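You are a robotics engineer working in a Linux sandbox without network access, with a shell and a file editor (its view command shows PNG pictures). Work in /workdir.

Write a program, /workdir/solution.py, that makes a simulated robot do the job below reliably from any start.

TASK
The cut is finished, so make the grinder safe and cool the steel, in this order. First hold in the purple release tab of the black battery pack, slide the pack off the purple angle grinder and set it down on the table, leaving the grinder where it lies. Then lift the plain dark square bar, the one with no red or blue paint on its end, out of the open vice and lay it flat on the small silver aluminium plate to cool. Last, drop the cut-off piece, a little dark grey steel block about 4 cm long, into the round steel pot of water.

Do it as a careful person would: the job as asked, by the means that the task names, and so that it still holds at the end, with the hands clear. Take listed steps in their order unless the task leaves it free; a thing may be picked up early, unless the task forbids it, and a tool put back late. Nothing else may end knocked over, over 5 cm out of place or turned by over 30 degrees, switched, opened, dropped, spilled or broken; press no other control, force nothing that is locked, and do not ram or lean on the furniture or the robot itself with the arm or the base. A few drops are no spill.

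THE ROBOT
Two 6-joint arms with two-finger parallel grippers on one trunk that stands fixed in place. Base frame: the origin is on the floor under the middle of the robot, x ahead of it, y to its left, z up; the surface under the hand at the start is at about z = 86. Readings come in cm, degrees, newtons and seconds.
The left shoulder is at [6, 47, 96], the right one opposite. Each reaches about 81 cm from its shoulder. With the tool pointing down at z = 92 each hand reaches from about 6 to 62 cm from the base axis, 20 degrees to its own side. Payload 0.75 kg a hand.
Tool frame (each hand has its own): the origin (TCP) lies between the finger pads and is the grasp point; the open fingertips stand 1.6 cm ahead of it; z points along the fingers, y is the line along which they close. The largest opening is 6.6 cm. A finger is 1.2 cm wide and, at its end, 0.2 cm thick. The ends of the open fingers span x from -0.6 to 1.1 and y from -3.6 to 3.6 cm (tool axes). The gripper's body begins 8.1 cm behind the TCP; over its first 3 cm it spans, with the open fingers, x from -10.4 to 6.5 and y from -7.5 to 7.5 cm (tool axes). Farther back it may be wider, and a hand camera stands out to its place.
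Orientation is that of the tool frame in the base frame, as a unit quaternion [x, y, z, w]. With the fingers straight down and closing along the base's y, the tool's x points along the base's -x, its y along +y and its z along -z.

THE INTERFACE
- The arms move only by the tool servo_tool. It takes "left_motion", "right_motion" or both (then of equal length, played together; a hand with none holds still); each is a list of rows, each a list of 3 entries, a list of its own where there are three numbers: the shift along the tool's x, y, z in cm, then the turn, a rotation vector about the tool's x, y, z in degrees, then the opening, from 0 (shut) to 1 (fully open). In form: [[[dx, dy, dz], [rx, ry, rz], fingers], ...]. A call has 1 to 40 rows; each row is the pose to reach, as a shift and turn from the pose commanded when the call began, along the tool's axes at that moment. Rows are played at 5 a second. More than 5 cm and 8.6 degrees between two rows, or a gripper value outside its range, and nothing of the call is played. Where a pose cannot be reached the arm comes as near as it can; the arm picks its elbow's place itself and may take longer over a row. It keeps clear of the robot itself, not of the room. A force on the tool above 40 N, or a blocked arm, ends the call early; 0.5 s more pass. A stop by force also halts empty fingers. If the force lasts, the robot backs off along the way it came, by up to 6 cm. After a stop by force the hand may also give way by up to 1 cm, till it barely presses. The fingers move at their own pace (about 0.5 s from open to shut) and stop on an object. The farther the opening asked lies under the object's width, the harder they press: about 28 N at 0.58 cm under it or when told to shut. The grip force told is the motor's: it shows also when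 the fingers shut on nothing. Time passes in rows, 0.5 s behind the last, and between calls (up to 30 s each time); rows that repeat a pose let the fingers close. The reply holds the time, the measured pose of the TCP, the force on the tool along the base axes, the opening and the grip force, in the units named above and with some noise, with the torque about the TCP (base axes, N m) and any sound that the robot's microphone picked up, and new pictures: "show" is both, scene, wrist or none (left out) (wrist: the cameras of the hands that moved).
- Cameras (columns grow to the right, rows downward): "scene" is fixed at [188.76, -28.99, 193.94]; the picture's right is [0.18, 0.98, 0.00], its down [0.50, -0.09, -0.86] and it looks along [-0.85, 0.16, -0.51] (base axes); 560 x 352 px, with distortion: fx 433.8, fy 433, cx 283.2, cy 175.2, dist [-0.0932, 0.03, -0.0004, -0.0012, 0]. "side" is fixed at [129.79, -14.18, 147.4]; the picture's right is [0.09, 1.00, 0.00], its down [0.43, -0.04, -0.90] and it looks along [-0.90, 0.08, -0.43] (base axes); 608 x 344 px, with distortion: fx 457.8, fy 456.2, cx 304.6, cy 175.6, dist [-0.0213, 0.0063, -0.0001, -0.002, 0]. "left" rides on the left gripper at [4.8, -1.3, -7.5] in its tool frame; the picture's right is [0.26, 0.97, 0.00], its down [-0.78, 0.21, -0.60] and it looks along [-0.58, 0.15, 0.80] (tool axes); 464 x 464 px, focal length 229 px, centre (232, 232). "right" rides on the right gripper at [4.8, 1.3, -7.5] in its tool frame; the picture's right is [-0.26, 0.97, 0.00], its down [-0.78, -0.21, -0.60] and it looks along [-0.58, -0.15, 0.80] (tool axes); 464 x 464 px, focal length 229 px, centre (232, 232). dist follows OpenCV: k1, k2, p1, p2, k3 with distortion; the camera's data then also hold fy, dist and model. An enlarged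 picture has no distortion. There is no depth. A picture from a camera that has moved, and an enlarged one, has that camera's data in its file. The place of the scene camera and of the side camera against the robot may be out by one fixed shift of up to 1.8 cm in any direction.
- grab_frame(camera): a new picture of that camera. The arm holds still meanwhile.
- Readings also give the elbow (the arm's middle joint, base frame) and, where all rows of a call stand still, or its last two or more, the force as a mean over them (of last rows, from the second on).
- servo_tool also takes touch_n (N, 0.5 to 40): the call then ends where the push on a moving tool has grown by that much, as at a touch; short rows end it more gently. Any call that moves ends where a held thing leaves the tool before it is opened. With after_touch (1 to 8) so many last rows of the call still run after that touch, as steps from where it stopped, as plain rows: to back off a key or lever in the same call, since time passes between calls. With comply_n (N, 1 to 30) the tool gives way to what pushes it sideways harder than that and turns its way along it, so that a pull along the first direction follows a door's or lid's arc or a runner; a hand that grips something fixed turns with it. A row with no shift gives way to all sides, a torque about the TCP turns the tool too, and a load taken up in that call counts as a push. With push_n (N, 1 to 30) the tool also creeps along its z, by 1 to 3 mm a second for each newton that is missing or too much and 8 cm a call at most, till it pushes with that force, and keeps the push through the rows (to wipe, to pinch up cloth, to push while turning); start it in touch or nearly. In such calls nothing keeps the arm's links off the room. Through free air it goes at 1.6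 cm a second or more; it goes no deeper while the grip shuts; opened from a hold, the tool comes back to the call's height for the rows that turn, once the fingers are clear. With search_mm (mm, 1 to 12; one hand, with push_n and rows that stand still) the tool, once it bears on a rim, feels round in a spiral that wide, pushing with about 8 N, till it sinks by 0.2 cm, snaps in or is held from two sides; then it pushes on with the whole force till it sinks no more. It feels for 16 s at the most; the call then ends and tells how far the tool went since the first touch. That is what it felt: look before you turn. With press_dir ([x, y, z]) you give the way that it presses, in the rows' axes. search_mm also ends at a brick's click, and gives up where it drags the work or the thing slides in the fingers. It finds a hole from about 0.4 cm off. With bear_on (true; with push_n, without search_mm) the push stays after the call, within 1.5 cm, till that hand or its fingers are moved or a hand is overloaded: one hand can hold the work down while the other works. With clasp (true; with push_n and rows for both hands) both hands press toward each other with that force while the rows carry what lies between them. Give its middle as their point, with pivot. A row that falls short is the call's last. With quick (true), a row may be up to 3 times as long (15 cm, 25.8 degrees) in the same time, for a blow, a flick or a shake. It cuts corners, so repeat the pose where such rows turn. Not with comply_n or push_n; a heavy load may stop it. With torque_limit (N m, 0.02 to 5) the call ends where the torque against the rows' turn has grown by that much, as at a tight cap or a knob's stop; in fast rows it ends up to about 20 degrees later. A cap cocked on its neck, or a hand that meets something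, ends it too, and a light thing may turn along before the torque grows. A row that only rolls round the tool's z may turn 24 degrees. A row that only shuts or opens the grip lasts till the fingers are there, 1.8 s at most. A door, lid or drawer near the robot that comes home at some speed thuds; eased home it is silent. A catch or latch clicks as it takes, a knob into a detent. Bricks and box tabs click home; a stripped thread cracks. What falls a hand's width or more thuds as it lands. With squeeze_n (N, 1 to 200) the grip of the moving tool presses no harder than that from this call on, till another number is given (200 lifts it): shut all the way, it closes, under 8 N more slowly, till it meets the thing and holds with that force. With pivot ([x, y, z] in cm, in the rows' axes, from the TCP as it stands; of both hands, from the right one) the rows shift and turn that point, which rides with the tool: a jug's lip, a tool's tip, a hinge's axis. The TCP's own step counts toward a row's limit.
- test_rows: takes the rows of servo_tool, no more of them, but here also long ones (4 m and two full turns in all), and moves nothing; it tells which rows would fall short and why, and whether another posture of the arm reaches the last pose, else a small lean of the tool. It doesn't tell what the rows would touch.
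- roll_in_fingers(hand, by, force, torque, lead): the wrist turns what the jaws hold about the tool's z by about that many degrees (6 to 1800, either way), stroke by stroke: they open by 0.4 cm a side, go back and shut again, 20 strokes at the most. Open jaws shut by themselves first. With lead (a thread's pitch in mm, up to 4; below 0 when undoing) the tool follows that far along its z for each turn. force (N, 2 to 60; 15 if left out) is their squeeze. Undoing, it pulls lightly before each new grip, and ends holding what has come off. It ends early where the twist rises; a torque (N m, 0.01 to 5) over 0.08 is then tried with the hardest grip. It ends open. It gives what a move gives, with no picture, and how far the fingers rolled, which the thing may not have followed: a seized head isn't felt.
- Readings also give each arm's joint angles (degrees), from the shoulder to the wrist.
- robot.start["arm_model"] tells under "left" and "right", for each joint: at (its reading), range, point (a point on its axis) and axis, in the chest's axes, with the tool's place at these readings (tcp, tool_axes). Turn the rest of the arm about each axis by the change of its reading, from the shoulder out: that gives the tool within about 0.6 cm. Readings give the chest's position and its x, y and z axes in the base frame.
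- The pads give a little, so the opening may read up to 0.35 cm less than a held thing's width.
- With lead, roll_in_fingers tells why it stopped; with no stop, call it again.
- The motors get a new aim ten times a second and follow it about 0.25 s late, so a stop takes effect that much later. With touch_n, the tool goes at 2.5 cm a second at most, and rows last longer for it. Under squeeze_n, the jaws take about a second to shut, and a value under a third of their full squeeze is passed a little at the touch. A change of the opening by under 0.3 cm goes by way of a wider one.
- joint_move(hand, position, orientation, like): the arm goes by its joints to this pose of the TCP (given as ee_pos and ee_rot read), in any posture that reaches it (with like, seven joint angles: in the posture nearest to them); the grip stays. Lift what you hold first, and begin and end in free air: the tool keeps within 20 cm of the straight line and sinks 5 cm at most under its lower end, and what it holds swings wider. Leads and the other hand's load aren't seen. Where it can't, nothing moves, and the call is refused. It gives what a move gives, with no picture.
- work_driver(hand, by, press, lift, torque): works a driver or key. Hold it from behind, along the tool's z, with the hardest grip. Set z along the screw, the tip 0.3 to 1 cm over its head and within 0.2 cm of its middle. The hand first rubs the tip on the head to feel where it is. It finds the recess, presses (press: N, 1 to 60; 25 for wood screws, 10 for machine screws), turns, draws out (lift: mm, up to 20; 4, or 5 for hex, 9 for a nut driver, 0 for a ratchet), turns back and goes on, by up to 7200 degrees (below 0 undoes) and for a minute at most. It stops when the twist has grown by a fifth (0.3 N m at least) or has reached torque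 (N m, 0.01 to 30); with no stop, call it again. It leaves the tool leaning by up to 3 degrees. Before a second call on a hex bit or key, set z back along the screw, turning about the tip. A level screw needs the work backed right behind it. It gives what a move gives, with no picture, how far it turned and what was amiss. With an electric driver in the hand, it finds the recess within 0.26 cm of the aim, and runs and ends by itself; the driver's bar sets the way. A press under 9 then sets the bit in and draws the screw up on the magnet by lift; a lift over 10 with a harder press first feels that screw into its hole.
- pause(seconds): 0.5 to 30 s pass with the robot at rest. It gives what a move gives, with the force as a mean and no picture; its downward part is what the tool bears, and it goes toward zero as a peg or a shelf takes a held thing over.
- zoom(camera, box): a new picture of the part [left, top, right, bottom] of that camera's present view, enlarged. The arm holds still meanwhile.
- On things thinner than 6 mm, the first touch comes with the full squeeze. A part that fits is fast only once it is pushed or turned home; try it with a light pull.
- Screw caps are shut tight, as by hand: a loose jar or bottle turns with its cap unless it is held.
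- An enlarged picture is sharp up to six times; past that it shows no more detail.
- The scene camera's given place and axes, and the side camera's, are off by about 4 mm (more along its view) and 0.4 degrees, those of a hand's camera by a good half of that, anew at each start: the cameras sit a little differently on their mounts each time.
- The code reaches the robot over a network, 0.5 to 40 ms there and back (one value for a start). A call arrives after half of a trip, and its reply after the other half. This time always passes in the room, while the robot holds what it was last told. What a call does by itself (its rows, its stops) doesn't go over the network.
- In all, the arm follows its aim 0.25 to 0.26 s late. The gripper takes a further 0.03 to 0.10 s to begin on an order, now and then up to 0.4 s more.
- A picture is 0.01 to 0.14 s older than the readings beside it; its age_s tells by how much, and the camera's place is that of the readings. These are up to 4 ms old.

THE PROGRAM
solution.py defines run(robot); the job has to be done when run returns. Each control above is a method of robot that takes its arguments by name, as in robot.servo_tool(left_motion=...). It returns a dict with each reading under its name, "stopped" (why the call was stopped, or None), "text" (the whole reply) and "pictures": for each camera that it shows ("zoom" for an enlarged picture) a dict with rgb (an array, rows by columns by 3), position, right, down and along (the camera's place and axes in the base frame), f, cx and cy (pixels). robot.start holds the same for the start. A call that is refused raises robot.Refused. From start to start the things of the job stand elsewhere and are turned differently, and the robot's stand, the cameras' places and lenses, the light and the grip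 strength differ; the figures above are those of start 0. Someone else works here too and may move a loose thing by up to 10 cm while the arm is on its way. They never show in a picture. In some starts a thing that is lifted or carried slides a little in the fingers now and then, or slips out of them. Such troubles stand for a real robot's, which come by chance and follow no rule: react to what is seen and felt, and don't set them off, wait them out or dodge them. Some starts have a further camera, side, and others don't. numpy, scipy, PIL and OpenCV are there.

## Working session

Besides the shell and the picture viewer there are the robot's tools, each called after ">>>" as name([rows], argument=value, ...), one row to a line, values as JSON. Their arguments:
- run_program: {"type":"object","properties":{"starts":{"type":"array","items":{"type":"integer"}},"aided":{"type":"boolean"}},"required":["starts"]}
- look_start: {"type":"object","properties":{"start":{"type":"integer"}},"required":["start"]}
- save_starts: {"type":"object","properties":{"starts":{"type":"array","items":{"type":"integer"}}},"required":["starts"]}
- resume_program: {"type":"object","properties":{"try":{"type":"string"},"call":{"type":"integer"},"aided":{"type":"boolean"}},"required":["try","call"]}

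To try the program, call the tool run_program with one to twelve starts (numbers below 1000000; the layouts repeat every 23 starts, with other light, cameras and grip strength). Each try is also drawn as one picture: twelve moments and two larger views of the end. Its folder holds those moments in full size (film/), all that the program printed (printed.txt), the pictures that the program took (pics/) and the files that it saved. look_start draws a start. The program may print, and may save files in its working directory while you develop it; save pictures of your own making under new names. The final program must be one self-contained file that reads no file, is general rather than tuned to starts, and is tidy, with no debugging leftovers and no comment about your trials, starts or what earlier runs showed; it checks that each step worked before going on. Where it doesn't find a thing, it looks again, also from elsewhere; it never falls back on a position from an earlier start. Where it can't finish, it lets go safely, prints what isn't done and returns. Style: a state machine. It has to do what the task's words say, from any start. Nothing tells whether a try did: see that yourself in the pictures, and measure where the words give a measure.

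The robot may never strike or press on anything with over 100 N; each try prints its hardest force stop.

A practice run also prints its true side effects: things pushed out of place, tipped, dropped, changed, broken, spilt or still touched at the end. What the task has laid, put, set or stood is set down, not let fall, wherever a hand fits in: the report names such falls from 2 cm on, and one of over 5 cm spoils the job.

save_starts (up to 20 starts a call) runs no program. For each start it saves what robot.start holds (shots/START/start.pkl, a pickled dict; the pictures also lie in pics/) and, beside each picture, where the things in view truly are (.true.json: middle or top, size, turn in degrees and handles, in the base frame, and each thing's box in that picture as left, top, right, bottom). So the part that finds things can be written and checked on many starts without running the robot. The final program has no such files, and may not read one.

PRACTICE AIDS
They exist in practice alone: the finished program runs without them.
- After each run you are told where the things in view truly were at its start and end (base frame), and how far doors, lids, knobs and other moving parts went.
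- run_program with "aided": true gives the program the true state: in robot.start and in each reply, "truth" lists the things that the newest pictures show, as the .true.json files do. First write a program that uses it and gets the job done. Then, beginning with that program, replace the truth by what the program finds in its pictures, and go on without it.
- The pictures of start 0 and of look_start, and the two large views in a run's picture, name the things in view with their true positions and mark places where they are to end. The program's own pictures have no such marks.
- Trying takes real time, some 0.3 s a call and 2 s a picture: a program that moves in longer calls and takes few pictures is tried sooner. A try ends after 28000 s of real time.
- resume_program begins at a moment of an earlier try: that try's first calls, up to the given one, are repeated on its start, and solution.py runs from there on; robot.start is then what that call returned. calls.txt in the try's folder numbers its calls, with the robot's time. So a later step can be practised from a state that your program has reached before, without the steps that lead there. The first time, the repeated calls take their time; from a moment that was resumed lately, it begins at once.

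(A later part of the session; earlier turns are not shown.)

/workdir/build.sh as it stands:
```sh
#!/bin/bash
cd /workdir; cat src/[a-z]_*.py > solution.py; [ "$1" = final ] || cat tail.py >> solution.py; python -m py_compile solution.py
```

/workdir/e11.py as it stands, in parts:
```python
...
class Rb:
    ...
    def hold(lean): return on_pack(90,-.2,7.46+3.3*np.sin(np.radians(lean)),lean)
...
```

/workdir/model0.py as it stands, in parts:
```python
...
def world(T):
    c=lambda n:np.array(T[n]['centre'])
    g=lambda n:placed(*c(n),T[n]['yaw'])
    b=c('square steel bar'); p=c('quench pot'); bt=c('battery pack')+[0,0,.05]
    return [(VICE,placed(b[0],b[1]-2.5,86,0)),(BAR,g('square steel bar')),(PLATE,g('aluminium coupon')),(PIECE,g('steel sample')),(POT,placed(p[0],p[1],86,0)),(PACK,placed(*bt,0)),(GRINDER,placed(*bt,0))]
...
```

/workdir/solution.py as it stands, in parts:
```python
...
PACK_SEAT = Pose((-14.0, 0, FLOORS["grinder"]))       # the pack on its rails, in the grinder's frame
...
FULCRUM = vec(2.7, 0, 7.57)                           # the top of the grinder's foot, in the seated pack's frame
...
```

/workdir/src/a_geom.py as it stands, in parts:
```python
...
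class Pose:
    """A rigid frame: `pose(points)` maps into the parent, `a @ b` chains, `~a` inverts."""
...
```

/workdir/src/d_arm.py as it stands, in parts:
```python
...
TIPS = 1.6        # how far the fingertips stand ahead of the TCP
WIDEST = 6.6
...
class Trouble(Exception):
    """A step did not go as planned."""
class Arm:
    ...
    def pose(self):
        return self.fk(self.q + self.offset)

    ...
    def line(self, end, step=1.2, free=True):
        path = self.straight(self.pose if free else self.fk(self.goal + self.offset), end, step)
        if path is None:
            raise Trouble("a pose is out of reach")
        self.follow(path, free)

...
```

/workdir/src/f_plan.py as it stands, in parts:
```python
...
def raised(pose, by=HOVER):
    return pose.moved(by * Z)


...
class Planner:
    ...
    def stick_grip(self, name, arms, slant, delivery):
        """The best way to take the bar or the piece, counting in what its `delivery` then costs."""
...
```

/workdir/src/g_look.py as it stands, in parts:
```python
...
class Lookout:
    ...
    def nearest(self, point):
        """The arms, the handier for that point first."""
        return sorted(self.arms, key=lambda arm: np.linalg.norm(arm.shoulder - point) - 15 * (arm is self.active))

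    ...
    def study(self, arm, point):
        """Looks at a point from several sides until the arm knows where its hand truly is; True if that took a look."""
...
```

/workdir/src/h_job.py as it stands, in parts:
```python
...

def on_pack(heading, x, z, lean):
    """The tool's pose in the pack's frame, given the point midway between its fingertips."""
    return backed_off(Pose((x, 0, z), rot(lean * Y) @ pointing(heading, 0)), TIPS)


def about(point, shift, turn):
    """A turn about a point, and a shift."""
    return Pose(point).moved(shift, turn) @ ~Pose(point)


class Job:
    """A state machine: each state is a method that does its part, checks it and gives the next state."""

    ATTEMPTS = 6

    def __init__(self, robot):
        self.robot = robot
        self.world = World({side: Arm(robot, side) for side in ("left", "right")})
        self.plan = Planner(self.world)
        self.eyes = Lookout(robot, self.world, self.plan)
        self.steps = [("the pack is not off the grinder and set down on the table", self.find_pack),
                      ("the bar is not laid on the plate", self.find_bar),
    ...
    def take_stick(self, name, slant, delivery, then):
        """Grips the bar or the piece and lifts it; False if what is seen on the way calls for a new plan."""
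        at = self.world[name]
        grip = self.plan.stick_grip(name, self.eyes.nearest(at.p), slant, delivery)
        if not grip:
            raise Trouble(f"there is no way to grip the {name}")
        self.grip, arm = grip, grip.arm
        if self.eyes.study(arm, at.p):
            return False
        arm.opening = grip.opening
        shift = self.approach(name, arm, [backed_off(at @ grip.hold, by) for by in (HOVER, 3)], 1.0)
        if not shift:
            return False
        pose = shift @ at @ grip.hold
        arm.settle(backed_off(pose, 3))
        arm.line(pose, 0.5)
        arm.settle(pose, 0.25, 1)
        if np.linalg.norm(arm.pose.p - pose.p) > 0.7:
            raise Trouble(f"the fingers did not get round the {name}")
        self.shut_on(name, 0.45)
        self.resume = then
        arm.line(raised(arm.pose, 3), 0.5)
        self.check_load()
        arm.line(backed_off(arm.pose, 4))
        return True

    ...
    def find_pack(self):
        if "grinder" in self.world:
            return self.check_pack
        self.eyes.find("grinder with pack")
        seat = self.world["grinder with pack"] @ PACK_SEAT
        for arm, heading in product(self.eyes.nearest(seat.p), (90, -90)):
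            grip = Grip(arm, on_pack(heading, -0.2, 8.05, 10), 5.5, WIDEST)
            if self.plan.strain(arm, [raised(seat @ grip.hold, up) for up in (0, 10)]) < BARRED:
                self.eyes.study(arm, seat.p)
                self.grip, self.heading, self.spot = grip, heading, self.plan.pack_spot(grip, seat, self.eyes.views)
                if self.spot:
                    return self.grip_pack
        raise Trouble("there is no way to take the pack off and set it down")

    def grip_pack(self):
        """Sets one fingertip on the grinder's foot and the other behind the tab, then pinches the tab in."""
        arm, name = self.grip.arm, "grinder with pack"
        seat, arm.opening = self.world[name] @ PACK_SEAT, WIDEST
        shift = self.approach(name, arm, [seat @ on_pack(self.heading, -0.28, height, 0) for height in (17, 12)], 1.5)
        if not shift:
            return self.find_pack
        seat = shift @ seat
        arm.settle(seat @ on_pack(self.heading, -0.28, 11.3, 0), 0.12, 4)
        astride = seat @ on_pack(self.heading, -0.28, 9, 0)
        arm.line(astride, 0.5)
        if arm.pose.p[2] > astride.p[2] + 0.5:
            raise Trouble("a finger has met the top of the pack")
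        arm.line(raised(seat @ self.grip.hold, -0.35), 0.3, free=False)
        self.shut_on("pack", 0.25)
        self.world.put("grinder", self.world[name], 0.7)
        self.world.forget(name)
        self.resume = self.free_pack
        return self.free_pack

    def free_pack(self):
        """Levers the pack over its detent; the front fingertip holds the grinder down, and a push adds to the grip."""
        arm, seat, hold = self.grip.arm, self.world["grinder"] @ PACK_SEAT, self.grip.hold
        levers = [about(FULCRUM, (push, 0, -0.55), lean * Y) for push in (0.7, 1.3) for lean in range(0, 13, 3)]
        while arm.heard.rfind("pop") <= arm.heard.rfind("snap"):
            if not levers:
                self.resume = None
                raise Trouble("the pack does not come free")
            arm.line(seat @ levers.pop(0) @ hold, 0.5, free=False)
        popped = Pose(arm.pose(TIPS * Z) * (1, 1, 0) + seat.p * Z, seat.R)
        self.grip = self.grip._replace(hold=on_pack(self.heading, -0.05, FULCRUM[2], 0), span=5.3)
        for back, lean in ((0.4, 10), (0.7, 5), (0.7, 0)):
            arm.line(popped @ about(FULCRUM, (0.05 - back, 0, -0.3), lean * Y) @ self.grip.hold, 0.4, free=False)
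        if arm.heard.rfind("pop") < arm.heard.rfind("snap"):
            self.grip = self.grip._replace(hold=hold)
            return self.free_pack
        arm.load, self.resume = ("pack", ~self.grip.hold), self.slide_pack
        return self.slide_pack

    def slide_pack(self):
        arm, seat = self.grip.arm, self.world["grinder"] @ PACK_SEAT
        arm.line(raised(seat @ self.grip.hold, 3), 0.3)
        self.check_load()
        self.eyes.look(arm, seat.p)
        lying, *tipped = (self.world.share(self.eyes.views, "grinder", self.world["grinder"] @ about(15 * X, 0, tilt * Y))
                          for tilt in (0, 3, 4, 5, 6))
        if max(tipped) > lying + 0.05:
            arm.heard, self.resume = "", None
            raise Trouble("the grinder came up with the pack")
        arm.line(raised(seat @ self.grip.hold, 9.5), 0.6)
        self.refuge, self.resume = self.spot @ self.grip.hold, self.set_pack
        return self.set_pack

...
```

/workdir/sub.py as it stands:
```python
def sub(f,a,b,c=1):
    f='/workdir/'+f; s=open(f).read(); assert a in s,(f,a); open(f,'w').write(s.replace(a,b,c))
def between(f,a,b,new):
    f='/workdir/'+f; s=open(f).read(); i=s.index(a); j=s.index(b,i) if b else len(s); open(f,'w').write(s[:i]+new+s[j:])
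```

```bash
cd /workdir && cat src/f_plan.py src/g_look.py tail.py brief.py tr.py sub.py
```

```text
# ---------------------------------------------------------------- planning

HOVER = 7.0       # how far short of its goal the hand stops for a last look
BARRED = np.inf

# `hold` is the tool's pose in the frame of the thing; `span` is the thing's width between the fingers.
Grip = namedtuple("Grip", "arm hold span opening")


def pointing(heading, tilt):
    """The fingers down, then tilted toward the hand camera's side and turned about the vertical."""
    return rot(heading * Z) @ rot(tilt * Y) @ DOWN


def raised(pose, by=HOVER):
    return pose.moved(by * Z)


def backed_off(pose, by=HOVER):
    return pose @ Pose(-by * Z)


class Planner:
    """Chooses poses and ways that keep an arm clear of the table and of the known things."""

    def __init__(self, world):
        self.world = world

    def room(self, points, *skip):
        """How near the points come to any known thing but those named, up to 10."""
        gaps = [10.0]
        for name in set(self.world.anchors) - set(skip):
            local = (~self.world[name])(points)
            local = local[np.linalg.norm(local, axis=1) < KINDS[name].size.max() + 10]
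            gaps += [part.distance(local).min() for part in KINDS[name].parts if len(local)]
        return min(gaps)

    def hand_room(self, poses, opening, *skip):
        """The least room round the hand at these poses; the table counts for all but the fingers."""
        points = hand_points(opening)
        lowest = min(pose(points[points[:, 2] < -7])[:, 2].min() for pose in poses)
        return min(lowest - TABLE - 1.5, self.room(np.vstack([pose(points) for pose in poses]), *skip))

    @staticmethod
    def cheapest(options, penalty):
        """Of (cost, option) pairs, the least sum of cost and penalty, and its option; None if all are barred."""
        least, best = BARRED, None
        for cost, option in sorted(options, key=lambda pair: pair[0]):
            if cost < least:
                cost += penalty(option)
            if cost < least:
                least, best = cost, option
        return least, best

    @staticmethod
    def tightness(room, least, ample):
        return BARRED if room < least else 4 * max(ample - room, 0) / ample

    @staticmethod
    def strain(arm, poses):
        """The penalty for poses that stretch the arm; BARRED if one is beyond its easy reach."""
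        postures = [arm.easy_ik(pose) for pose in poses]
        if any(q is None for q in postures):
            return BARRED
        return max(62 - postures[0][2], 0) / 7 + np.abs(postures[0] - arm.q).max() / 300

    def route(self, arm, goal):
        """Joint readings on the way to `goal`, with the arm raised as far as it takes to pass over everything."""
        def margins(q):
            points = arm.body(q)
            return vec(self.room(points), points[:, 2].min() - TABLE - 8)

        def clear(q):
            """Near either end of the way, the margins need only grow from what they are there."""
            needed = [at + vec(0.3, 0.7) * np.linalg.norm(arm.fk(q).p - p) for p, at in ends]
            return np.all(margins(q) > np.minimum(4, np.minimum(*needed)))

        ends = [(arm.fk(q).p, margins(q) - 0.4) for q in (arm.q, goal)]
        for lift in (0, 6, 12, 20, 30, 42):
            up = vec(0, -lift, 0, 0, 0, 0)
            corners = [arm.q, arm.q + up, goal + up, goal]
            if all(clear(q) for a, b in zip(corners, corners[1:]) for q in np.linspace(a, b, int(np.abs(b - a).max() / 3) + 2)):
                return corners[1:] if lift else [goal]
        raise Trouble("there is no clear way for the arm")

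    def vantage(self, arm, target, used, steepness):
        """A pose from which the hand's camera sees `target`, looking another way than from the poses `used`."""
        options = []
        for heading, tilt, distance in product(range(0, 360, 30), (-40, -20, 0, 20, 40), (29, 34)):
            R = pointing(heading, tilt)
            sight = R @ unit(vec(-0.3, 0, 1))
            likeness = sum(max(1 - np.linalg.norm(rotvec(R @ other.R.T)) / 70, 0) for other in used)
            pose = Pose(target - distance * sight - R @ EYE, R)
            if -sight[2] > steepness:
                options.append((distance / 20 + abs(tilt) / 60 + 3 * likeness + self.strain(arm, [pose]), pose))

        def penalty(pose):
            points = target + vec(*product((-3, 3), (-3, 3), (0.5,)))
            hidden = np.zeros(len(points), bool)
            for name in self.world.anchors:
                at = self.world[name]
                for part in KINDS[name].parts if np.linalg.norm((at.p - target)[:2]) > 6 else ():
                    hidden |= part.hides((~at)(pose(EYE)), (~at)(points))
            return 3 * hidden.mean() + self.tightness(self.hand_room([pose], WIDEST), 6, 6)

        return self.cheapest(options, penalty)[1]

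    def stick_grip(self, name, arms, slant, delivery):
        """The best way to take the bar or the piece, counting in what its `delivery` then costs."""
        length, width, _ = KINDS[name].size
        at, options = self.world[name], []
        offsets = np.arange(-7, 7.1, 0.5) if length > WIDEST else [0.0]
        spans = [(0, width), (180, width)] + ([(90, length), (270, length)] if length < WIDEST else [])
        for arm, offset, (turn, span), tilt in product(arms, offsets, spans, (0, 12, 24, 35, 42, -12, -24, -35, -42, -50)):
            lowest = TIPS * np.cos(np.radians(tilt)) + 0.6 * abs(np.sin(np.radians(tilt)))
            hold = Pose((offset, 0, lowest + (0.25 if at.p[2] < TABLE + 1 else -0.3)), pointing(turn, tilt))
            cost = 0.6 * abs(offset) + abs(abs(tilt) - slant) / 20 + (span > width) + 0.5 * arms.index(arm)
            cost += self.strain(arm, [at @ hold, backed_off(at @ hold)])
            options += [(cost + 0.7 * tight, Grip(arm, hold, span, span + 2.2 - tight)) for tight in (0, 1)]
        skip = [name] + ["plate"] * int(at.p[2] > TABLE + 0.2)

        def penalty(grip):
            poses = [backed_off(at @ grip.hold, by) for by in (0, 2, 4.5, HOVER)]
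            tightness = self.tightness(self.hand_room(poses, grip.opening, *skip), 0.3, 1.3)
            return tightness if tightness == BARRED else tightness + delivery(grip)[0]

        return self.cheapest(options, penalty)[1]

    def laying(self, grip, views=()):
        """The cost and the tool's pose of laying the bar over the middle of the plate, lengthwise if it can be."""
        plate, turns = self.world["plate"], np.arange(0, 360, 15)
        bars = [plate @ placed(0, 0, FLOORS["plate"], turn) for turn in turns]
        costs = np.abs(wrap(turns, 180)) / 60
        if views:
            patch = fill(lump(0, (-12, 12), (-1.5, 1.5), 0), 1)
            beyond = [bar(patch)[KINDS["plate"].parts[0].distance((~plate @ bar)(patch)) > 1] for bar in bars]
            costs = costs + 6 * self.world.clutter(views, beyond)

        def penalty(bar):
            poses = [raised(bar @ grip.hold, up) for up in (0, HOVER)]
            strain = self.strain(grip.arm, poses)
            if strain == BARRED:
                return strain
            return (strain + self.tightness(self.room(bar(fill(bounds("bar"))), "bar", "plate"), 1, 3.5)
                    + self.tightness(self.hand_room(poses[:1], grip.opening, "bar", "plate"), 0.3, 1.5))

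        cost, bar = self.cheapest(zip(costs, bars), penalty)
        return cost, bar and bar @ grip.hold

    def dropping(self, arm, span):
        """The cost and the tool's pose of holding the piece just inside the mouth of the pot."""
        rim = self.world["pot"](KINDS["pot"].size[2] * Z)
        options = [(abs(tilt) / 50 - depth / 3 + 0.6, Pose(rim - depth * Z, pointing(heading, tilt)))
                   for heading, tilt, depth in product(range(0, 360, 30), (-35, -24, -12, 0, 12, 24, 35), (0.3, 1.8))]
        options = [(cost + self.strain(arm, [pose, backed_off(pose)]), pose) for cost, pose in options]
        return self.cheapest(options, lambda pose: self.tightness(self.hand_room([pose], span + 1.2, "piece"), 1, 2))

    def pack_spot(self, grip, seat, views):
        """A bare part of the table, beside the pack's seat on the grinder, where the hand can stand it."""
        ground = placed(*seat.p[:2], TABLE, seat.yaw)
        spots = [ground @ Pose((x, side * y, 0)) for x in (-2, 1, 4) for y in (11.5, 13.5, 15.5) for side in (-1, 1)]
        patch = fill(lump(0, (-5, 5), (-6, 6), 0), 0.7)
        costs = 15 * self.world.clutter(views, [spot(patch) for spot in spots])
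        costs += [np.linalg.norm(spot.p - ground.p) / 10 for spot in spots]

        def penalty(spot):
            poses = [raised(spot @ grip.hold, up) for up in (0, 10)]
            room = min(self.room(spot(fill(bounds("pack")))), self.hand_room(poses, WIDEST))
            return self.strain(grip.arm, poses) + self.tightness(room, 1.5, 3.5)

        return self.cheapest(zip(costs, spots), penalty)[1]


# ---------------------------------------------------------------- looking for things

class Lookout:
    """Takes pictures, moves the hands to where they see well, and keeps the world up to date."""

    STRAY = 13.0      # how far round its last place a thing is sought first

    def __init__(self, robot, world, plan):
        self.robot, self.world, self.plan = robot, world, plan
        self.arms = list(world.arms.values())
        self.fixed = [camera for camera in ("scene", "side") if camera in robot.start["pictures"]]
        self.middle = np.mean([arm.shoulder for arm in self.arms], 0) * (1, 1, 0) + vec(43, 0, TABLE)
        self.active = None
        self.views = []

    # ---- moving about

    def park(self, arm):
        pose = Pose(arm.shoulder + vec(24, 0, 22), DOWN)
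        if np.linalg.norm(arm.pose.p - pose.p) > 5:
            arm.swing(self.plan.route(arm, arm.ik(pose)))

    def go(self, arm, pose):
        """Takes one hand to a pose in free air, with the other out of its way."""
        for other in self.arms:
            if other is not arm:
                self.park(other)
        self.active, goal = arm, arm.ik(pose)
        if goal is None:
            raise Trouble("a pose is out of reach")
        arm.swing(self.plan.route(arm, goal))

    def nearest(self, point):
        """The arms, the handier for that point first."""
        return sorted(self.arms, key=lambda arm: np.linalg.norm(arm.shoulder - point) - 15 * (arm is self.active))

    def visit(self, target, arms, used, steepness=0.6):
        """Looks at a point from a new side, with the first of the arms that can; False if none can."""
        for arm in arms:
            pose = self.plan.vantage(arm, target, used, steepness)
            if pose:
                used.append(pose)
                self.go(arm, pose)
                self.look(arm, target)
                return True
        return False

    # ---- pictures

    def enlarged(self, camera, point, half):
        """A fixed camera's view of `half` centimetres to either side of a point."""
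        picture = self.robot.start["pictures"][camera]
        x, y, depth = np.array([picture["right"], picture["down"], picture["along"]]) @ (point - picture["position"])
        size = vec(*picture["rgb"].shape[1::-1])
        reach = size * min(half * picture["f"] / depth / size[0], 0.5)
        centre = np.clip(picture["f"] * vec(x, y) / depth + (picture["cx"], picture["cy"]), reach, size - reach)
        reply = self.robot.zoom(camera=camera, box=[int(edge) for edge in (*(centre - reach), *(centre + reach))])
        return View(camera, reply["pictures"]["zoom"])

    def take_in(self, views):
        """Learns from new views, and seeks again any thing that they plainly show to be gone from its place."""
        world, self.views = self.world, views
        for view in views:
            world.admit(view)
            world.absorb(view, list(world.anchors))
        for name, (share, amount) in world.support(views, list(world.anchors)).items():
            if share < 0.25 and amount > 4 * KINDS[name].size[0]:
                self.sees(name)

    def around(self, point):
        return [self.enlarged(camera, point, 25) for camera in self.fixed]

    def look(self, arm, point=None):
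        """Takes in the hand camera's picture, and the fixed cameras' views round a point if one is given."""
        views = [] if point is None else self.around(point)
        self.take_in(views + [View(arm.side, self.robot.grab_frame(camera=arm.side)["pictures"][arm.side])])

    def overview(self):
        self.take_in([self.enlarged(camera, self.middle + y * Y, 36) for camera in self.fixed for y in (-25, 25)])

    # ---- finding

    def adopt(self, name, leads, views):
        """Believes the best lead of a search, if the views bear it out."""
        rate, pose = leads[0]
        if rate > KINDS[name].proof:
            self.world.put(name, pose, 1.5)
            for view in views:
                self.world.absorb(view, [name])
        return rate > KINDS[name].proof

    def leads(self, name, views, near=None):
        """Likely places of a thing, near a point or anywhere, as (rate, pose), best first."""
        world, leads = self.world, []
        for rank, (bed, rest) in enumerate(BEDS.get(name, [(None, UPRIGHT)])):
            seat = world[bed] @ SEATS.get(bed, Pose()) if bed in world else None
            search = partial(world.search, name, bed, rest, views)
            if bed is None:
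                found = search(self.middle, vec(26, 54)) if near is None else search(near, self.STRAY)
            elif not seat or near is not None and np.linalg.norm((seat.p - near)[:2]) > self.STRAY + 5:
                continue
            elif bed in SEATS:
                found = search(seat.p, 5, yaw=seat.yaw, swing=4)
            else:
                found = search(seat.p, KINDS[bed].size[0] / 2 - 1)
            leads += [(rate - world.suspicion(views, name, pose) - 0.02 * rank, pose) for rate, pose in found]
            if any(rate > KINDS[name].proof + 0.15 for rate, _ in leads):
                break
        return sorted(leads, key=lambda lead: -lead[0])

    def firm(self, name):
        """Whether the latest views plainly show a thing where it is thought to be."""
        if name not in self.world:
            return False
        case = self.views, name, self.world[name]
        return self.world.share(*case) - self.world.suspicion(*case) > KINDS[name].proof + 0.1

    def sees(self, name, near=None):
        """Whether the latest views show a thing where it was, or else near there."""
        near = self.world[name].p if near is None else near
        return self.firm(name) or self.adopt(name, self.leads(name, self.views, near), self.views)

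    def survey(self, large, small):
        """Places the things from the fixed cameras; the large ones in one camera, which brings the other into line."""
        self.overview()
        first = [view for view in self.views if view.camera == self.fixed[0]]
        for name in large:
            self.adopt(name, self.leads(name, first), first)
        for view in self.views[len(first):]:
            self.world.absorb(view, list(self.world.anchors))
        for name in large + small:
            if name not in self.world:
                self.adopt(name, self.leads(name, self.views), self.views)
        self.views = []

    def guesses(self, name):
        """Where to look for a thing: its last place, then what the fixed cameras suggest, then all over the table."""
        if name in self.world:
            yield from [self.world[name].p] * 2
        self.world.forget(name)
        self.overview()
        yield from (pose.p for _, pose in self.leads(name, self.views)[:3])
        yield from (self.middle + (x, y, 0) for y in (0, 20, -20, 40, -40) for x in (-10, 10))

    def find(self, name):
        """Looks from one place after another until a thing is plainly seen."""
        if name in self.world and not self.firm(name):
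            self.take_in(self.around(self.world[name].p))
        if self.firm(name):
            return
        used = []
        for guess in self.guesses(name):
            if self.visit(guess, self.nearest(guess), used) and self.sees(name, guess):
                return
        raise Trouble(f"the {name} is nowhere to be seen")

    def study(self, arm, point):
        """Looks at a point from several sides until the arm knows where its hand truly is; True if that took a look."""
        used = [arm.pose] * (arm is self.active)
        known = len(used)
        for _ in range(3):
            if arm is not self.active or self.world.doubt(arm) > 0.55:
                self.visit(point, [arm], used)
        return len(used) > known




# ======================= development only
import pickle, time, traceback
np.set_printoptions(precision=2, suppress=True, linewidth=220)
_out = open('out.txt', 'w'); _T = {}; _LOG = []; _N = [0]; _t0 = time.time(); _print = print
def say(*a):
    _out.write(' '.join(f'{x:.2f}' if isinstance(x, float) else str(x) for x in a) + '\n'); _out.flush()
def print(*a):
    say('PRINT', *a); _print(*a)
def _pack(r):
    r = dict(r); r['pictures'] = {k: dict(p, rgb=cv2.imencode('.png', p['rgb'])[1]) for k, p in r.get('pictures', {}).items()}; return r
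class _Spy:
    def __init__(s, robot):
        s.r = robot; s.Refused = robot.Refused; s.start = robot.start; _LOG.append(('start', {}, _pack(s.start))); s.note(s.start)
    def note(s, r):
        for t in r.get('truth', []): _T[t['name']] = t
    def __getattr__(s, n):
        def f(**k):
            if time.time() - _t0 > 1200: raise RuntimeError('dev time limit')
            r = getattr(s.r, n)(**k); _LOG.append((n, k, _pack(r))); s.note(r); s.last = r
            if r.get('stopped') or r.get('heard'): say('   !', len(_LOG) - 1, r.get('stopped'), r.get('heard'))
            return r
        return f
def _true(n):
    m = {'bar': 'square steel bar', 'plate': 'aluminium coupon', 'piece': 'steel sample', 'pot': 'quench pot', 'pack': 'battery pack'}
    if n in m and m[n] in _T: t = _T[m[n]]; return placed(*t['centre'], t['yaw'])
    if n.startswith('grinder') and 'cut-off disc' in _T: c = _T['cut-off disc']['centre']; return placed(c[0] - 13.1, c[1], 86, _T.get('angle grinder', {}).get('yaw', 0))
    if n == 'vice' and 'vice jaw' in _T: c = _T['vice jaw']['centre']; return placed(c[0] - 1.7, c[1], 86, 0)
def _err(n, p):
    t = _true(n)
    return np.r_[p.p[:2], p.yaw] if t is None else np.r_[(p.p - t.p)[:2], wrap(p.yaw - t.yaw, KINDS[n].period or 1e-6)]
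def _wrap(cls, name, after):
    f = getattr(cls, name)
    def g(s, *a, **k):
        r = f(s, *a, **k); after(s, r, *a, **k); return r
    g.__name__ = name; setattr(cls, name, g)
def _draw(W, view):
    im = (255 * (view.rgb[..., ::-1] / 255.) ** .7).astype('u1').copy()
    cs, _ = cv2.findContours(view.open, cv2.RETR_LIST, cv2.CHAIN_APPROX_SIMPLE); cv2.drawContours(im, cs, -1, (255, 128, 0), 1)
    for u in view.project(W.marks(view, list(W.anchors), 9).points): cv2.circle(im, tuple(map(int, u * 16)), 10, (0, 255, 255), -1, cv2.LINE_AA, 4)
    cv2.putText(im, f'{_N[0]} {view.camera}', (5, 18), 0, .6, (0, 0, 255), 2); cv2.imwrite(f'o{_N[0]:03d}.jpg', im); _N[0] += 1
def _took(s, r, views):
    for v in views:
        say(f'   view {_N[0]} call {len(_LOG) - 1}', v.camera, ' '.join(f'{n[:5]} {a:.2f}/{b:.0f}' for n, (a, b) in s.world.support([v], list(s.world.anchors)).items()),
            *((s.world.arms[v.camera].offset, s.world.doubt(s.world.arms[v.camera])) if v.camera in s.world.arms else ())); _draw(s.world, v)
def _moved(s, r, end, *a, **k):
    rp = s.robot.last
    say('      line', len(_LOG) - 1, end.p, 'err', s.pose.p - end.p, rotvec(s.pose.R @ end.R.T), 'F', np.array(rp[s.side + '_contact_force']), 'w', s.width)
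_wrap(Lookout, 'take_in', _took)
_wrap(Lookout, 'leads', lambda s, r, n, *a, **k: say('   leads', n, *[f'{x:.2f}{_err(n, p)}' for x, p in r[:1] + [e for e in r if np.linalg.norm(e[1].p - r[0][1].p) > 2.5][:2]]))
_wrap(Lookout, 'sees', lambda s, r, n, *a, **k: say('   sees', n, r, *((float(s.world.share(s.views, n, s.world[n])), _err(n, s.world[n])) if n in s.world else ())))
_wrap(Lookout, 'go', lambda s, r, arm, p: say('   go', arm.side, p.p, 'z', p.R[:, 2], 'q', arm.q.round(), 'err', arm.pose.p - p.p))
_wrap(Arm, 'line', _moved)
_wrap(Arm, 'grip', lambda s, r, o: say('      grip', o, s.width))
_wrap(Planner, 'route', lambda s, r, arm, g: len(r) > 1 and say('   raised', float(g[1] - r[1][1])))
_wrap(Planner, 'stick_grip', lambda s, r, *a: say('   grip', r and (r.arm.side, r.hold.p, r.hold.R[:, 2], r.hold.R[:, 0], r.opening)))
_wrap(Lookout, 'firm', lambda s, r, n: n in s.world and s.views and say('   firm', n, r, float(s.world.share(s.views, n, s.world[n])), float(s.world.suspicion(s.views, n, s.world[n])), _err(n, s.world[n])))
_wrap(Job, 'let_go', lambda s, r, *a: say('   let go'))
_wrap(Job, 'check_load', lambda s, r: say('   held', [(n[:8], _T[n]['centre'], _T[n]['tilt']) for n in ('battery pack', 'square steel bar', 'steel sample') if n in _T and s.grip.arm.load[0] in n.replace('sample', 'piece')]))
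def _state(n):
    f = getattr(Job, n)
    def g(s):
        say(f'== {n} call {len(_LOG) - 1} t {time.time() - _t0:.0f}'); return f(s)
    g.__name__ = n; setattr(Job, n, g)
for _n in [n for n in vars(Job) if n.split('_')[0] in ('survey', 'find', 'grip', 'free', 'slide', 'set', 'lay', 'drop', 'recover', 'give', 'finish', 'check') and n not in ('check_load', 'set_down')]: _state(_n)
def run(robot):
    try: Job(_Spy(robot)).run()
    except Exception: say(traceback.format_exc()); _print(traceback.format_exc()[-600:])
    say(f'END t {time.time() - _t0:.0f}'); pickle.dump(_LOG, open('log.pkl', 'wb'))
import sys,glob,re
for a in sys.argv[1:]:
  for d in sorted(glob.glob(f'/workdir/runs/{a}*')):
    L=open(d+'/out.txt').read().split('\n'); o=[]; F=0
    for l in L:
        if l.startswith('=='): o.append(l.split()[1]+':'+l.split()[3])
        elif l.startswith(('PRINT','END','Trace')) or 'Error' in l: o.append('['+l[:130]+']')
        elif l.startswith('   !'): o.append('('+re.sub(r'stopped in row \d+ \(\w+ hand\): | None','',l[5:])[:70]+')')
        m=re.search(r' F \[([^\]]*)\]',l)
        if m: F=max(F,sum(float(x)**2 for x in m.group(1).split())**.5)
    print(d.split('/')[-1],f'F{F:.0f}',' '.join(o))
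import pickle,sys,glob
L=pickle.load(open(sorted(glob.glob(f'/workdir/runs/{sys.argv[1]}*'))[0]+'/log.pkl','rb')); last={}
for i,(n,k,r) in enumerate(L):
    for t in r.get('truth',[]):
        if any(w in t['name'] for w in sys.argv[2:]):
            s=(t['centre'],t.get('yaw'),t.get('tilt'))
            if last.get(t['name'])!=s: print(i,n,r.get('clock'),t['name'],*s)
            last[t['name']]=s
def sub(f,a,b,c=1):
    f='/workdir/'+f; s=open(f).read(); assert a in s,(f,a); open(f,'w').write(s.replace(a,b,c))
def between(f,a,b,new):
    f='/workdir/'+f; s=open(f).read(); i=s.index(a); j=s.index(b,i) if b else len(s); open(f,'w').write(s[:i]+new+s[j:])
```

```bash
cd /workdir && cat e13.py; cat exp.sh; ls runs | tail -20; nproc
```

```text
np.set_printoptions(precision=2,suppress=True,linewidth=200)
_f=open('out.txt','w')
def say(*a): _f.write(' '.join(map(str,a))+'\n'); _f.flush()
class Rb:
    def __init__(s,robot):
        s.r=robot; s.start=dict(robot.start); s.start.setdefault('arm_model',MODEL)
    def servo_tool(s,**k):
        s.last=s.r.servo_tool(**k); return s.last
def run(robot):
    import pickle
    rb=Rb(robot); rows=ROWS
    prev=Pose()
    for s,t,o in rows:
        cur=Pose(s,rot(t)); d=~prev@cur; prev=cur
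        r=rb.servo_tool(right_motion=[[d.p.tolist(),rotvec(d.R).tolist(),o]]); T={t['name']:t for t in r['truth']}
        b=T.get('battery pack',{})
        say(r['clock'],r['right_ee_pos'],r['right_contact_force'],r['right_gripper_width'],r['right_grip_force'],b.get('centre'),b.get('tilt'),T.get('angle grinder',{}).get('centre'),r['stopped'],r.get('heard'))
        robot.zoom(camera='scene',box=[90,130,190,193])
        if r['stopped']: break
ROWS = [[[-0.23793013686412934, 0.8539080503142742, -1.858910338804975], [2.5241648662037486, -0.39901599244657926, -0.08477968769534774], 0.0], [[-0.13188889210552546, 1.180080475296723, -1.7981934496191343], [2.287226837826552, -0.1479367765855893, -0.022994515594344275], 0.0], [[-0.12057935857101043, 1.3413899253446662, -2.0335931277275847], [2.5726190739072843, -0.07367880493015634, -0.02857291615060075], 0.0], [[-0.10925622539346946, 1.5026239091855818, -2.2690346354840045], [2.857997592817233, 0.0005803382790701674, -0.03417827748253319], 0.0], [[-0.097919279588357, 1.6637821317255526, -2.504518077277865], [3.143362687534268, 0.07484094004820752, -0.03981025881409342], 0.0], [[-0.0865683082641091, 1.8248642982659877, -2.7400435591258656], [3.428714650851237, 0.14910328173862145, -0.04546851701573493], 0.0], [[-0.07520309866006514, 1.9858701145384412, -2.975611188673412], [3.714053775262384, 0.22336763892261435, -0.05115270672678273], 0.0], [[-0.06382343818136604, 2.1467992867375223, -3.2112210751945014], [3.9993803528508427, 0.2976342812488518, -0.05686248048391862], 0.0], [[-0.05242911443024312, 2.307651521552284, -3.446873329590318], [4.284694675176948, 0.37190347231884346, -0.06259748885546512], 0.0], [[-0.04101991523370785, 2.4684265261960743, -3.6825680643851655], [4.569997033167123, 0.4461754695739877, -0.06835738058170462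], 0.0], [[-0.04101991523370785, 2.4684265261960743, -3.6825680643851655], [4.569997033167123, 0.4461754695739877, -0.06835738058170462], 0.0], [[-0.04101991523370785, 2.4684265261960743, -3.6825680643851655], [4.569997033167123, 0.4461754695739877, -0.06835738058170462], 0.0]]
cd /workdir; cat src/[a-z]_*.py > solution.py; python -c "
import pickle; print('MODEL =',pickle.load(open('shots/$2/start.pkl','rb'))['arm_model'])" >> solution.py; cat $1 >> solution.py; python -m py_compile solution.py
014_start0
015_start0
016_start0
017_start0
018_start1
018_start11
018_start12
018_start14
018_start21
018_start3
019_start1
020_start1
021_start1
022_start1
023_start1
024_start1
025_start28
025_start34
025_start44
026_start44
2
```

```bash
cd /workdir && python - <<'E'
from sub import *
f='src/h_job.py'
between(f,'        at = self.world[name]\n        grip = self.plan.stick_grip','        arm.opening = grip.opening','''        grip = self.plan.stick_grip(name, self.eyes.nearest(self.world[name].p), slant, delivery)
        if grip and self.eyes.study(grip.arm, self.world[name].p):
            grip = self.plan.stick_grip(name, [grip.arm], slant, delivery)
        if not grip:
            raise Trouble(f"there is no way to grip the {name}")
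        self.grip, arm, at = grip, grip.arm, self.world[name]
''')
sub(f,"False if what is seen on the way calls for a new plan.","False if it is seen to have moved on the way there.")
sub(f,"ATTEMPTS = 6","ATTEMPTS = 8")
sub(f,"on_pack(heading, -0.2, 8.05, 10), 5.5, WIDEST)","on_pack(heading, -0.05, FULCRUM[2], 0), 5.5, WIDEST)")
sub(f,"arm.line(raised(seat @ self.grip.hold, -0.35), 0.3, free=False)","arm.line(raised(seat @ on_pack(self.heading, *PINCH), -0.35), 0.3, free=False)")
between(f,'    def free_pack(self):','    def slide_pack','''    def unlatched(self):
        return self.grip.arm.heard.rfind("pop") > self.grip.arm.heard.rfind("snap")

    def free_pack(self):
        """Levers the pack over its detent; the front fingertip holds the grinder down, and a push adds to the grip."""
        arm, seat = self.grip.arm, self.world["grinder"] @ PACK_SEAT
        levers = [about(FULCRUM, (push, 0, -0.55), lean * Y) for push in (0.7, 1.3) for lean in range(0, 13, 3)]
        while not self.unlatched():
            if not levers:
                self.resume = None
                raise Trouble("the pack does not come free")
            arm.line(seat @ levers.pop(0) @ on_pack(self.heading, *PINCH), 0.5, free=False)
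        return self.regrip_pack

    def regrip_pack(self):
        """Eases the pack back from the grinder's foot and bears down, so that the fingers slide to an upright hold."""
        arm, seat = self.grip.arm, self.world["grinder"] @ PACK_SEAT
        popped = Pose(arm.pose(TIPS * Z) * (1, 1, 0) + seat.p * Z, seat.R)
        for back, lean in ((0.4, 10), (0.7, 5), (0.7, 0)):
            arm.line(popped @ about(FULCRUM, (0.05 - back, 0, -0.3), lean * Y) @ self.grip.hold, 0.4, free=False)
        if not self.unlatched():
            return self.free_pack
        self.resume = self.slide_pack
        return self.slide_pack

''')
sub(f,'def on_pack(heading','PINCH = (-0.2, 8.05, 10)      # on_pack\'s x, z and lean with one fingertip on the grinder\'s foot\n\n\ndef on_pack(heading')
sub('tail.py',"'free', 'slide'","'free', 'regrip', 'slide'")
E
./build.sh
```

```text
(no output)
```

>>> run_program(starts=[44], aided=true)

```text
start 44: the program ran to its end; ended at 341 s after 158 calls; force stops 0; side effects: none; picture: runs/027_start44/film.png
truly, at the start (base frame, cm): angle grinder middle [52.4, -34.7, 90.8], turned 0.0 degrees; square steel bar middle [47.6, -7.5, 95.1], turned 90.0 degrees; aluminium coupon middle [55.7, 25.1, 86.2], turned -6.0 degrees; steel sample middle [33.0, 0.0, 86.6], turned 162.0 degrees; quench pot middle [33.0, -10.0, 92.5], turned 90.0 degrees; battery release tab middle [35.5, -30.5, 96.2], turned to -0.0 degrees (shut 0.0, open 14.0); battery pack middle [38.3, -30.5, 92.1], turned 0.0 degrees; ear defenders middle [40.0, 60.0, 90.1], turned 90.0 degrees; vice jaw middle [54.0, -10.0, 92.5], slid to 3.0 (shut 0.0, open 3.2)
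truly, at the end (base frame, cm): angle grinder middle [53.0, -34.6, 90.8], turned 0.0 degrees; square steel bar middle [55.9, 25.2, 87.0], turned -173.0 degrees; aluminium coupon middle [55.7, 25.6, 86.2], turned -9.0 degrees; steel sample middle [33.4, 0.2, 86.6], turned 162.0 degrees; quench pot middle [33.0, -10.0, 92.5], turned 90.0 degrees; vice jaw middle [54.0, -10.0, 92.5], slid to 3.0 (shut 0.0, open 3.2); battery pack middle [28.6, -30.8, 88.6], turned 180.0 degrees; ear defenders middle [40.0, 60.0, 90.1], turned 90.0 degrees; vice screw handle middle [65.0, -10.0, 91.6], turned to 2700.0 degrees (shut 0.0, open 2880.0); thin steel bar middle [70.0, 8.0, 86.4], turned 180.0 degrees
truly, parts that move: battery release tab turns from 0 (shut) to 14 (open) degrees: -0 at the start, -0 to 14 on the way, -0 at the end; vice jaw slides from 0 (shut) to 32 (open) mm: 30 at the start, 30 to 30 on the way, 30 at the end; cut-off disc turns from 0 (shut) to 360 (open) degrees: 0 at the start, 0 to 0 on the way, -0 at the end; vice screw handle turns from 0 (shut) to 2880 (open) degrees: 2700 at the start, 2700 to 2700 on the way, 2700 at the end; grinder switch slides from 0 (shut) to 12 (open) mm: 0 at the start, 0 to 0 on the way, 0 at the end
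slide_pack: stopped in row 12 (right hand): the held thing left the tool; the commanded pose is now the measured one
grip_piece: there is no clear way for the arm
grip_piece: there is no clear way for the arm
drop_piece: there is no clear way for the arm
drop_piece: there is no clear way for the arm
drop_piece: there is no clear way for the arm
drop_piece: there is no clear way for the arm
drop_piece: there is no clear way for the arm
drop_piece: there is no clear way for the arm
drop_piece: there is no clear way for the arm
finish: there is no clear way for the arm
finish: there is no clear way for the arm
finish: there is no clear way for the arm
finish: there is no clear way for the arm
finish: there is no clear way for the arm
finish: there is no clear way for the arm
finish: there is no clear way for the arm
finish: there is no clear way for the arm
Not done: the piece is not in the pot
```

```bash
cd /workdir && python brief.py 027; python tr.py 027 pack | head -40; grep -n "==\|line\|!\|PRINT\|grip\|raised" runs/027_start44/out.txt | sed -n 1,60p | cut -c1-200
```

```text
027_start44 F33 survey:0 find_pack:4 grip_pack:15 (26 click) free_pack:26 (29 pop) regrip_pack:29 (30 snap) free_pack:32 (36 pop) regrip_pack:36 slide_pack:39 (44 the held thing left the tool; the commanded pose is now the measure) [PRINT slide_pack: stopped in row 12 (right hand): the held thing left the tool; the commanded pose is now the measured one] recover:44 find_pack:45 check_pack:45 find_bar:47 grip_bar:49 lay_bar:67 check_bar:86 find_piece:94 grip_piece:113 [PRINT grip_piece: there is no clear way for the arm] recover:120 find_piece:121 grip_piece:123 [PRINT grip_piece: there is no clear way for the arm] recover:123 find_piece:124 grip_piece:126 drop_piece:135 [PRINT drop_piece: there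 is no clear way for the arm] recover:137 drop_piece:137 [PRINT drop_piece: there is no clear way for the arm] recover:139 drop_piece:139 [PRINT drop_piece: there is no clear way for the arm] recover:141 drop_piece:141 [PRINT drop_piece: there is no clear way for the arm] recover:143 drop_piece:143 [PRINT drop_piece: there is no clear way for the arm] recover:145 drop_piece:145 [PRINT drop_piece: there is no clear way for the arm] recover:147 drop_piece:147 [PRINT drop_piece: there is no clear way for the arm] give_up:149 finish:158 [PRINT finish: there is no clear way for the arm] finish:158 [PRINT finish: there is no clear way for the arm] finish:158 [PRINT finish: there is no clear way for the arm] finish:158 [PRINT finish: there is no clear way for the arm] finish:158 [PRINT finish: there is no clear way for the arm] finish:158 [PRINT finish: there is no clear way for the arm] finish:158 [PRINT finish: there is no clear way for the arm] finish:158 [PRINT finish: there is no clear way for the arm] [PRINT Not done: the piece is not in the pot] [END t 467]
0 start 0.0 battery pack [38.3, -30.5, 92.1] 0.0 0
27 servo_tool 73.2 battery pack [38.6, -30.4, 92.1] 0.0 0
28 servo_tool 74.7 battery pack [38.8, -30.3, 92.2] 0.0 0
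29 servo_tool 76.2 battery pack [38.8, -30.3, 92.2] 0.0 4
30 servo_tool 78.6 battery pack [38.8, -30.3, 92.1] 0.0 0
33 servo_tool 85.4 battery pack [38.8, -30.3, 92.2] 0.0 0
36 servo_tool 90.0 battery pack [38.9, -30.3, 92.2] 0.0 4
37 servo_tool 93.0 battery pack [38.7, -30.3, 92.1] 0.0 1
38 servo_tool 95.1 battery pack [38.6, -30.3, 92.1] 0.0 0
39 servo_tool 97.3 battery pack [38.5, -30.3, 92.1] 0.0 1
40 servo_tool 100.2 battery pack [38.2, -30.7, 94.2] 0.0 1
44 servo_tool 105.9 battery pack [28.6, -30.8, 88.6] 180.0 90
1:== survey call 0 t 0
12:== find_pack call 4 t 47
24:== grip_pack call 15 t 87
30:      line 18 [ 37.6  -30.47 100.45] err [-0.02  0.1   0.06] [ 0.01 -0.18  0.14] F [2.1 0.5 6.4] w 6.60
35:      line 20 [ 37.62 -30.43  99.75] err [-0.04  0.13 -0.  ] [0.23 0.07 0.23] F [1.3 1.9 6.8] w 6.60
36:      line 21 [ 37.62 -30.43  99.75] err [-0.05 -0.1  -0.05] [-0.26  0.16 -0.09] F [-0.7  0.6  2.6] w 6.60
37:      line 22 [ 37.62 -30.43  99.75] err [0.11 0.17 0.2 ] [ 0.28 -0.24  0.25] F [-11.5  -7.1  -4.7] w 6.60
38:      line 23 [ 37.62 -30.43  99.75] err [ 0.1   0.09 -0.  ] [ 0.11 -0.33 -0.01] F [3.9 2.3 6.5] w 6.60
39:      line 24 [ 37.62 -30.43  97.45] err [ 0.11 -0.01 -0.11] [ 0.32 -0.11  0.01] F [2.8 2.4 6.9] w 6.60
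40:      line 25 [ 37.97 -30.43  96.13] err [ 0.14 -0.02  0.48] [ 0.56 -0.78 -0.13] F [-13.3  -5.8   4.1] w 6.57
41:   ! 26 None click
42:      grip 0 5.47
43:== free_pack call 26 t 109
44:      line 27 [ 38.67 -30.43  95.93] err [-0.19  0.12  0.6 ] [ 0.23 -0.18  0.16] F [-21.9  -5.7   6.2] w 5.48
45:      line 28 [ 38.78 -30.43  96.06] err [-0.01  0.25  0.65] [ 0.25 -0.8   0.03] F [-20.6  -5.7   2.2] w 5.55
46:   ! 29 None pop
47:      line 29 [ 38.9  -30.43  96.19] err [0.12 0.22 0.63] [ 0.41 -0.98 -0.09] F [-14.6  -3.3   5.6] w 5.54
48:== regrip_pack call 29 t 114
49:   ! 30 None snap
50:      line 30 [ 38.53 -30.2   96.17] err [ 0.16 -0.06  0.41] [ 0.28 -0.58 -0.03] F [14.7  5.4  5.7] w 5.50
51:      line 31 [ 38.06 -30.2   95.95] err [ 0.48 -0.06  0.41] [ 0.57 -1.22  0.05] F [20.5  6.5  4.8] w 5.36
52:      line 32 [ 37.91 -30.2   95.72] err [ 0.51 -0.07  0.37] [ 0.62 -1.3   0.  ] F [20.9  6.6  5.8] w 5.34
53:== free_pack call 32 t 123
54:      line 33 [ 38.67 -30.43  95.93] err [0.   0.17 0.58] [ 0.6  -0.78 -0.02] F [-17.7  -4.1   2.8] w 5.48
55:      line 34 [ 38.78 -30.43  96.06] err [-0.01  0.18  0.63] [ 0.56 -0.91  0.04] F [-20.3  -5.7   3.5] w 5.58
56:      line 35 [ 38.9  -30.43  96.19] err [-0.05  0.22  0.65] [ 0.43 -0.98  0.1 ] F [-22.7  -5.3   1.9] w 5.64
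57:   ! 36 None pop
58:      line 36 [ 39.03 -30.43  96.31] err [0.17 0.21 0.7 ] [ 0.58 -0.97 -0.02] F [-13.4  -3.6   5.9] w 5.63
59:== regrip_pack call 36 t 133
60:      line 37 [ 38.62 -30.2   96.17] err [-0.01 -0.02  0.49] [ 0.43 -0.41  0.03] F [8.6 4.3 7.7] w 5.46
61:      line 38 [ 38.15 -30.2   95.95] err [0.21 0.03 0.47] [ 0.48 -0.81  0.13] F [14.1  4.8  7.2] w 5.36
62:      line 39 [ 38.   -30.2   95.72] err [0.04 0.03 0.54] [ 0.3  -0.68  0.  ] F [10.4  3.5  9.2] w 5.31
63:== slide_pack call 39 t 141
64:      line 40 [ 37.85 -30.43  99.02] err [-0.01 -0.06 -0.72] [-0.32  0.91 -0.06] F [  0.1   1.3 -15.1] w 5.31
69:   ! 44 stopped in row 12 (right hand): the held thing left the tool; the commanded pose is now the measured one None
70:PRINT slide_pack: stopped in row 12 (right hand): the held thing left the tool; the commanded pose is now the measured one
71:== recover call 44 t 152
72:      grip 6.60 6.58
74:== find_pack call 45 t 154
75:== check_pack call 45 t 154
84:== find_bar call 47 t 166
91:== grip_bar call 49 t 177
92:   grip ('left', array([5.5 , 0.  , 1.29]), array([-0.67, -0.  , -0.74]), array([ 0.74,  0.  , -0.67]), np.float64(3.4000000000000004))
97:   grip ('left', array([5.5 , 0.  , 1.29]), array([-0.67, -0.  , -0.74]), array([ 0.74,  0.  , -0.67]), np.float64(3.4000000000000004))
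103:      line 59 [47.31 -0.09 98.02] err [-0.02  0.03 -0.73] [0.44 0.9  0.48] F [-18.9  16.8  -3.2] w 3.39
108:      line 61 [47.3  -0.08 98.02] err [ 0.06 -0.13 -0.28] [-0.14  0.39 -0.04] F [ 4.1 -5.7 -6. ] w 3.39
109:      line 62 [47.3  -0.08 98.02] err [ 0.1  -0.05  0.2 ] [-0.25  0.03  0.34] F [ 22.7 -18.3   2.6] w 3.39
110:      line 63 [47.3  -0.08 98.02] err [-0.08  0.12 -0.3 ] [0.31 0.37 0.05] F [ 19.9 -14.7   1.3] w 3.39
111:      line 64 [47.3  -2.08 95.79] err [0.13 0.07 0.08] [-0.11 -0.41  0.16] F [-9.6  9.4  1.4] w 3.39
112:      grip 0 1.19
113:      line 66 [47.49 -2.05 98.84] err [ 0.04  0.06 -1.02] [0.92 0.31 0.27] F [ -0.5   0.7 -10.8] w 1.19
115:      line 67 [ 47.49   0.64 100.82] err [-0.1  -0.14  0.08] [-0.01  0.14 -0.21] F [ 24.5 -21.9   0. ] w 1.19
116:== lay_bar call 67 t 234
121:   raised 12.00
129:      line 75 [50.04 24.28 90.19] err [-0.04  0.19  0.13] [-0.06 -0.09  0.46] F [ 1.6 -1.5  6. ] w 1.19
137:      line 79 [50.04 24.26 88.69] err [ 0.03 -0.07  0.09] [-0.25 -0.08 -0.16] F [ 2.3 -1.6  4.8] w 1.19
138:      line 80 [50.07 24.19 88.43] err [ 0.    0.06 -0.12] [0.2  0.11 0.17] F [ 1.2 -0.5  5.7] w 1.19
139:      line 81 [50.07 24.19 88.08] err [ 0.08 -0.05  0.11] [ 0.03 -0.2  -0.14] F [ 3.2 -3.1  9. ] w 1.19
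140:      line 82 [50.07 24.19 87.73] err [ 0.12 -0.11  0.45] [-0.06 -0.5  -0.47] F [ 1.2 -2.5 10.6] w 1.19
141:      line 83 [50.07 24.19 87.38] err [ 0.15 -0.1   0.79] [-0.34 -0.83 -0.3 ] F [-1.5 -0.2 12.6] w 1.19
```

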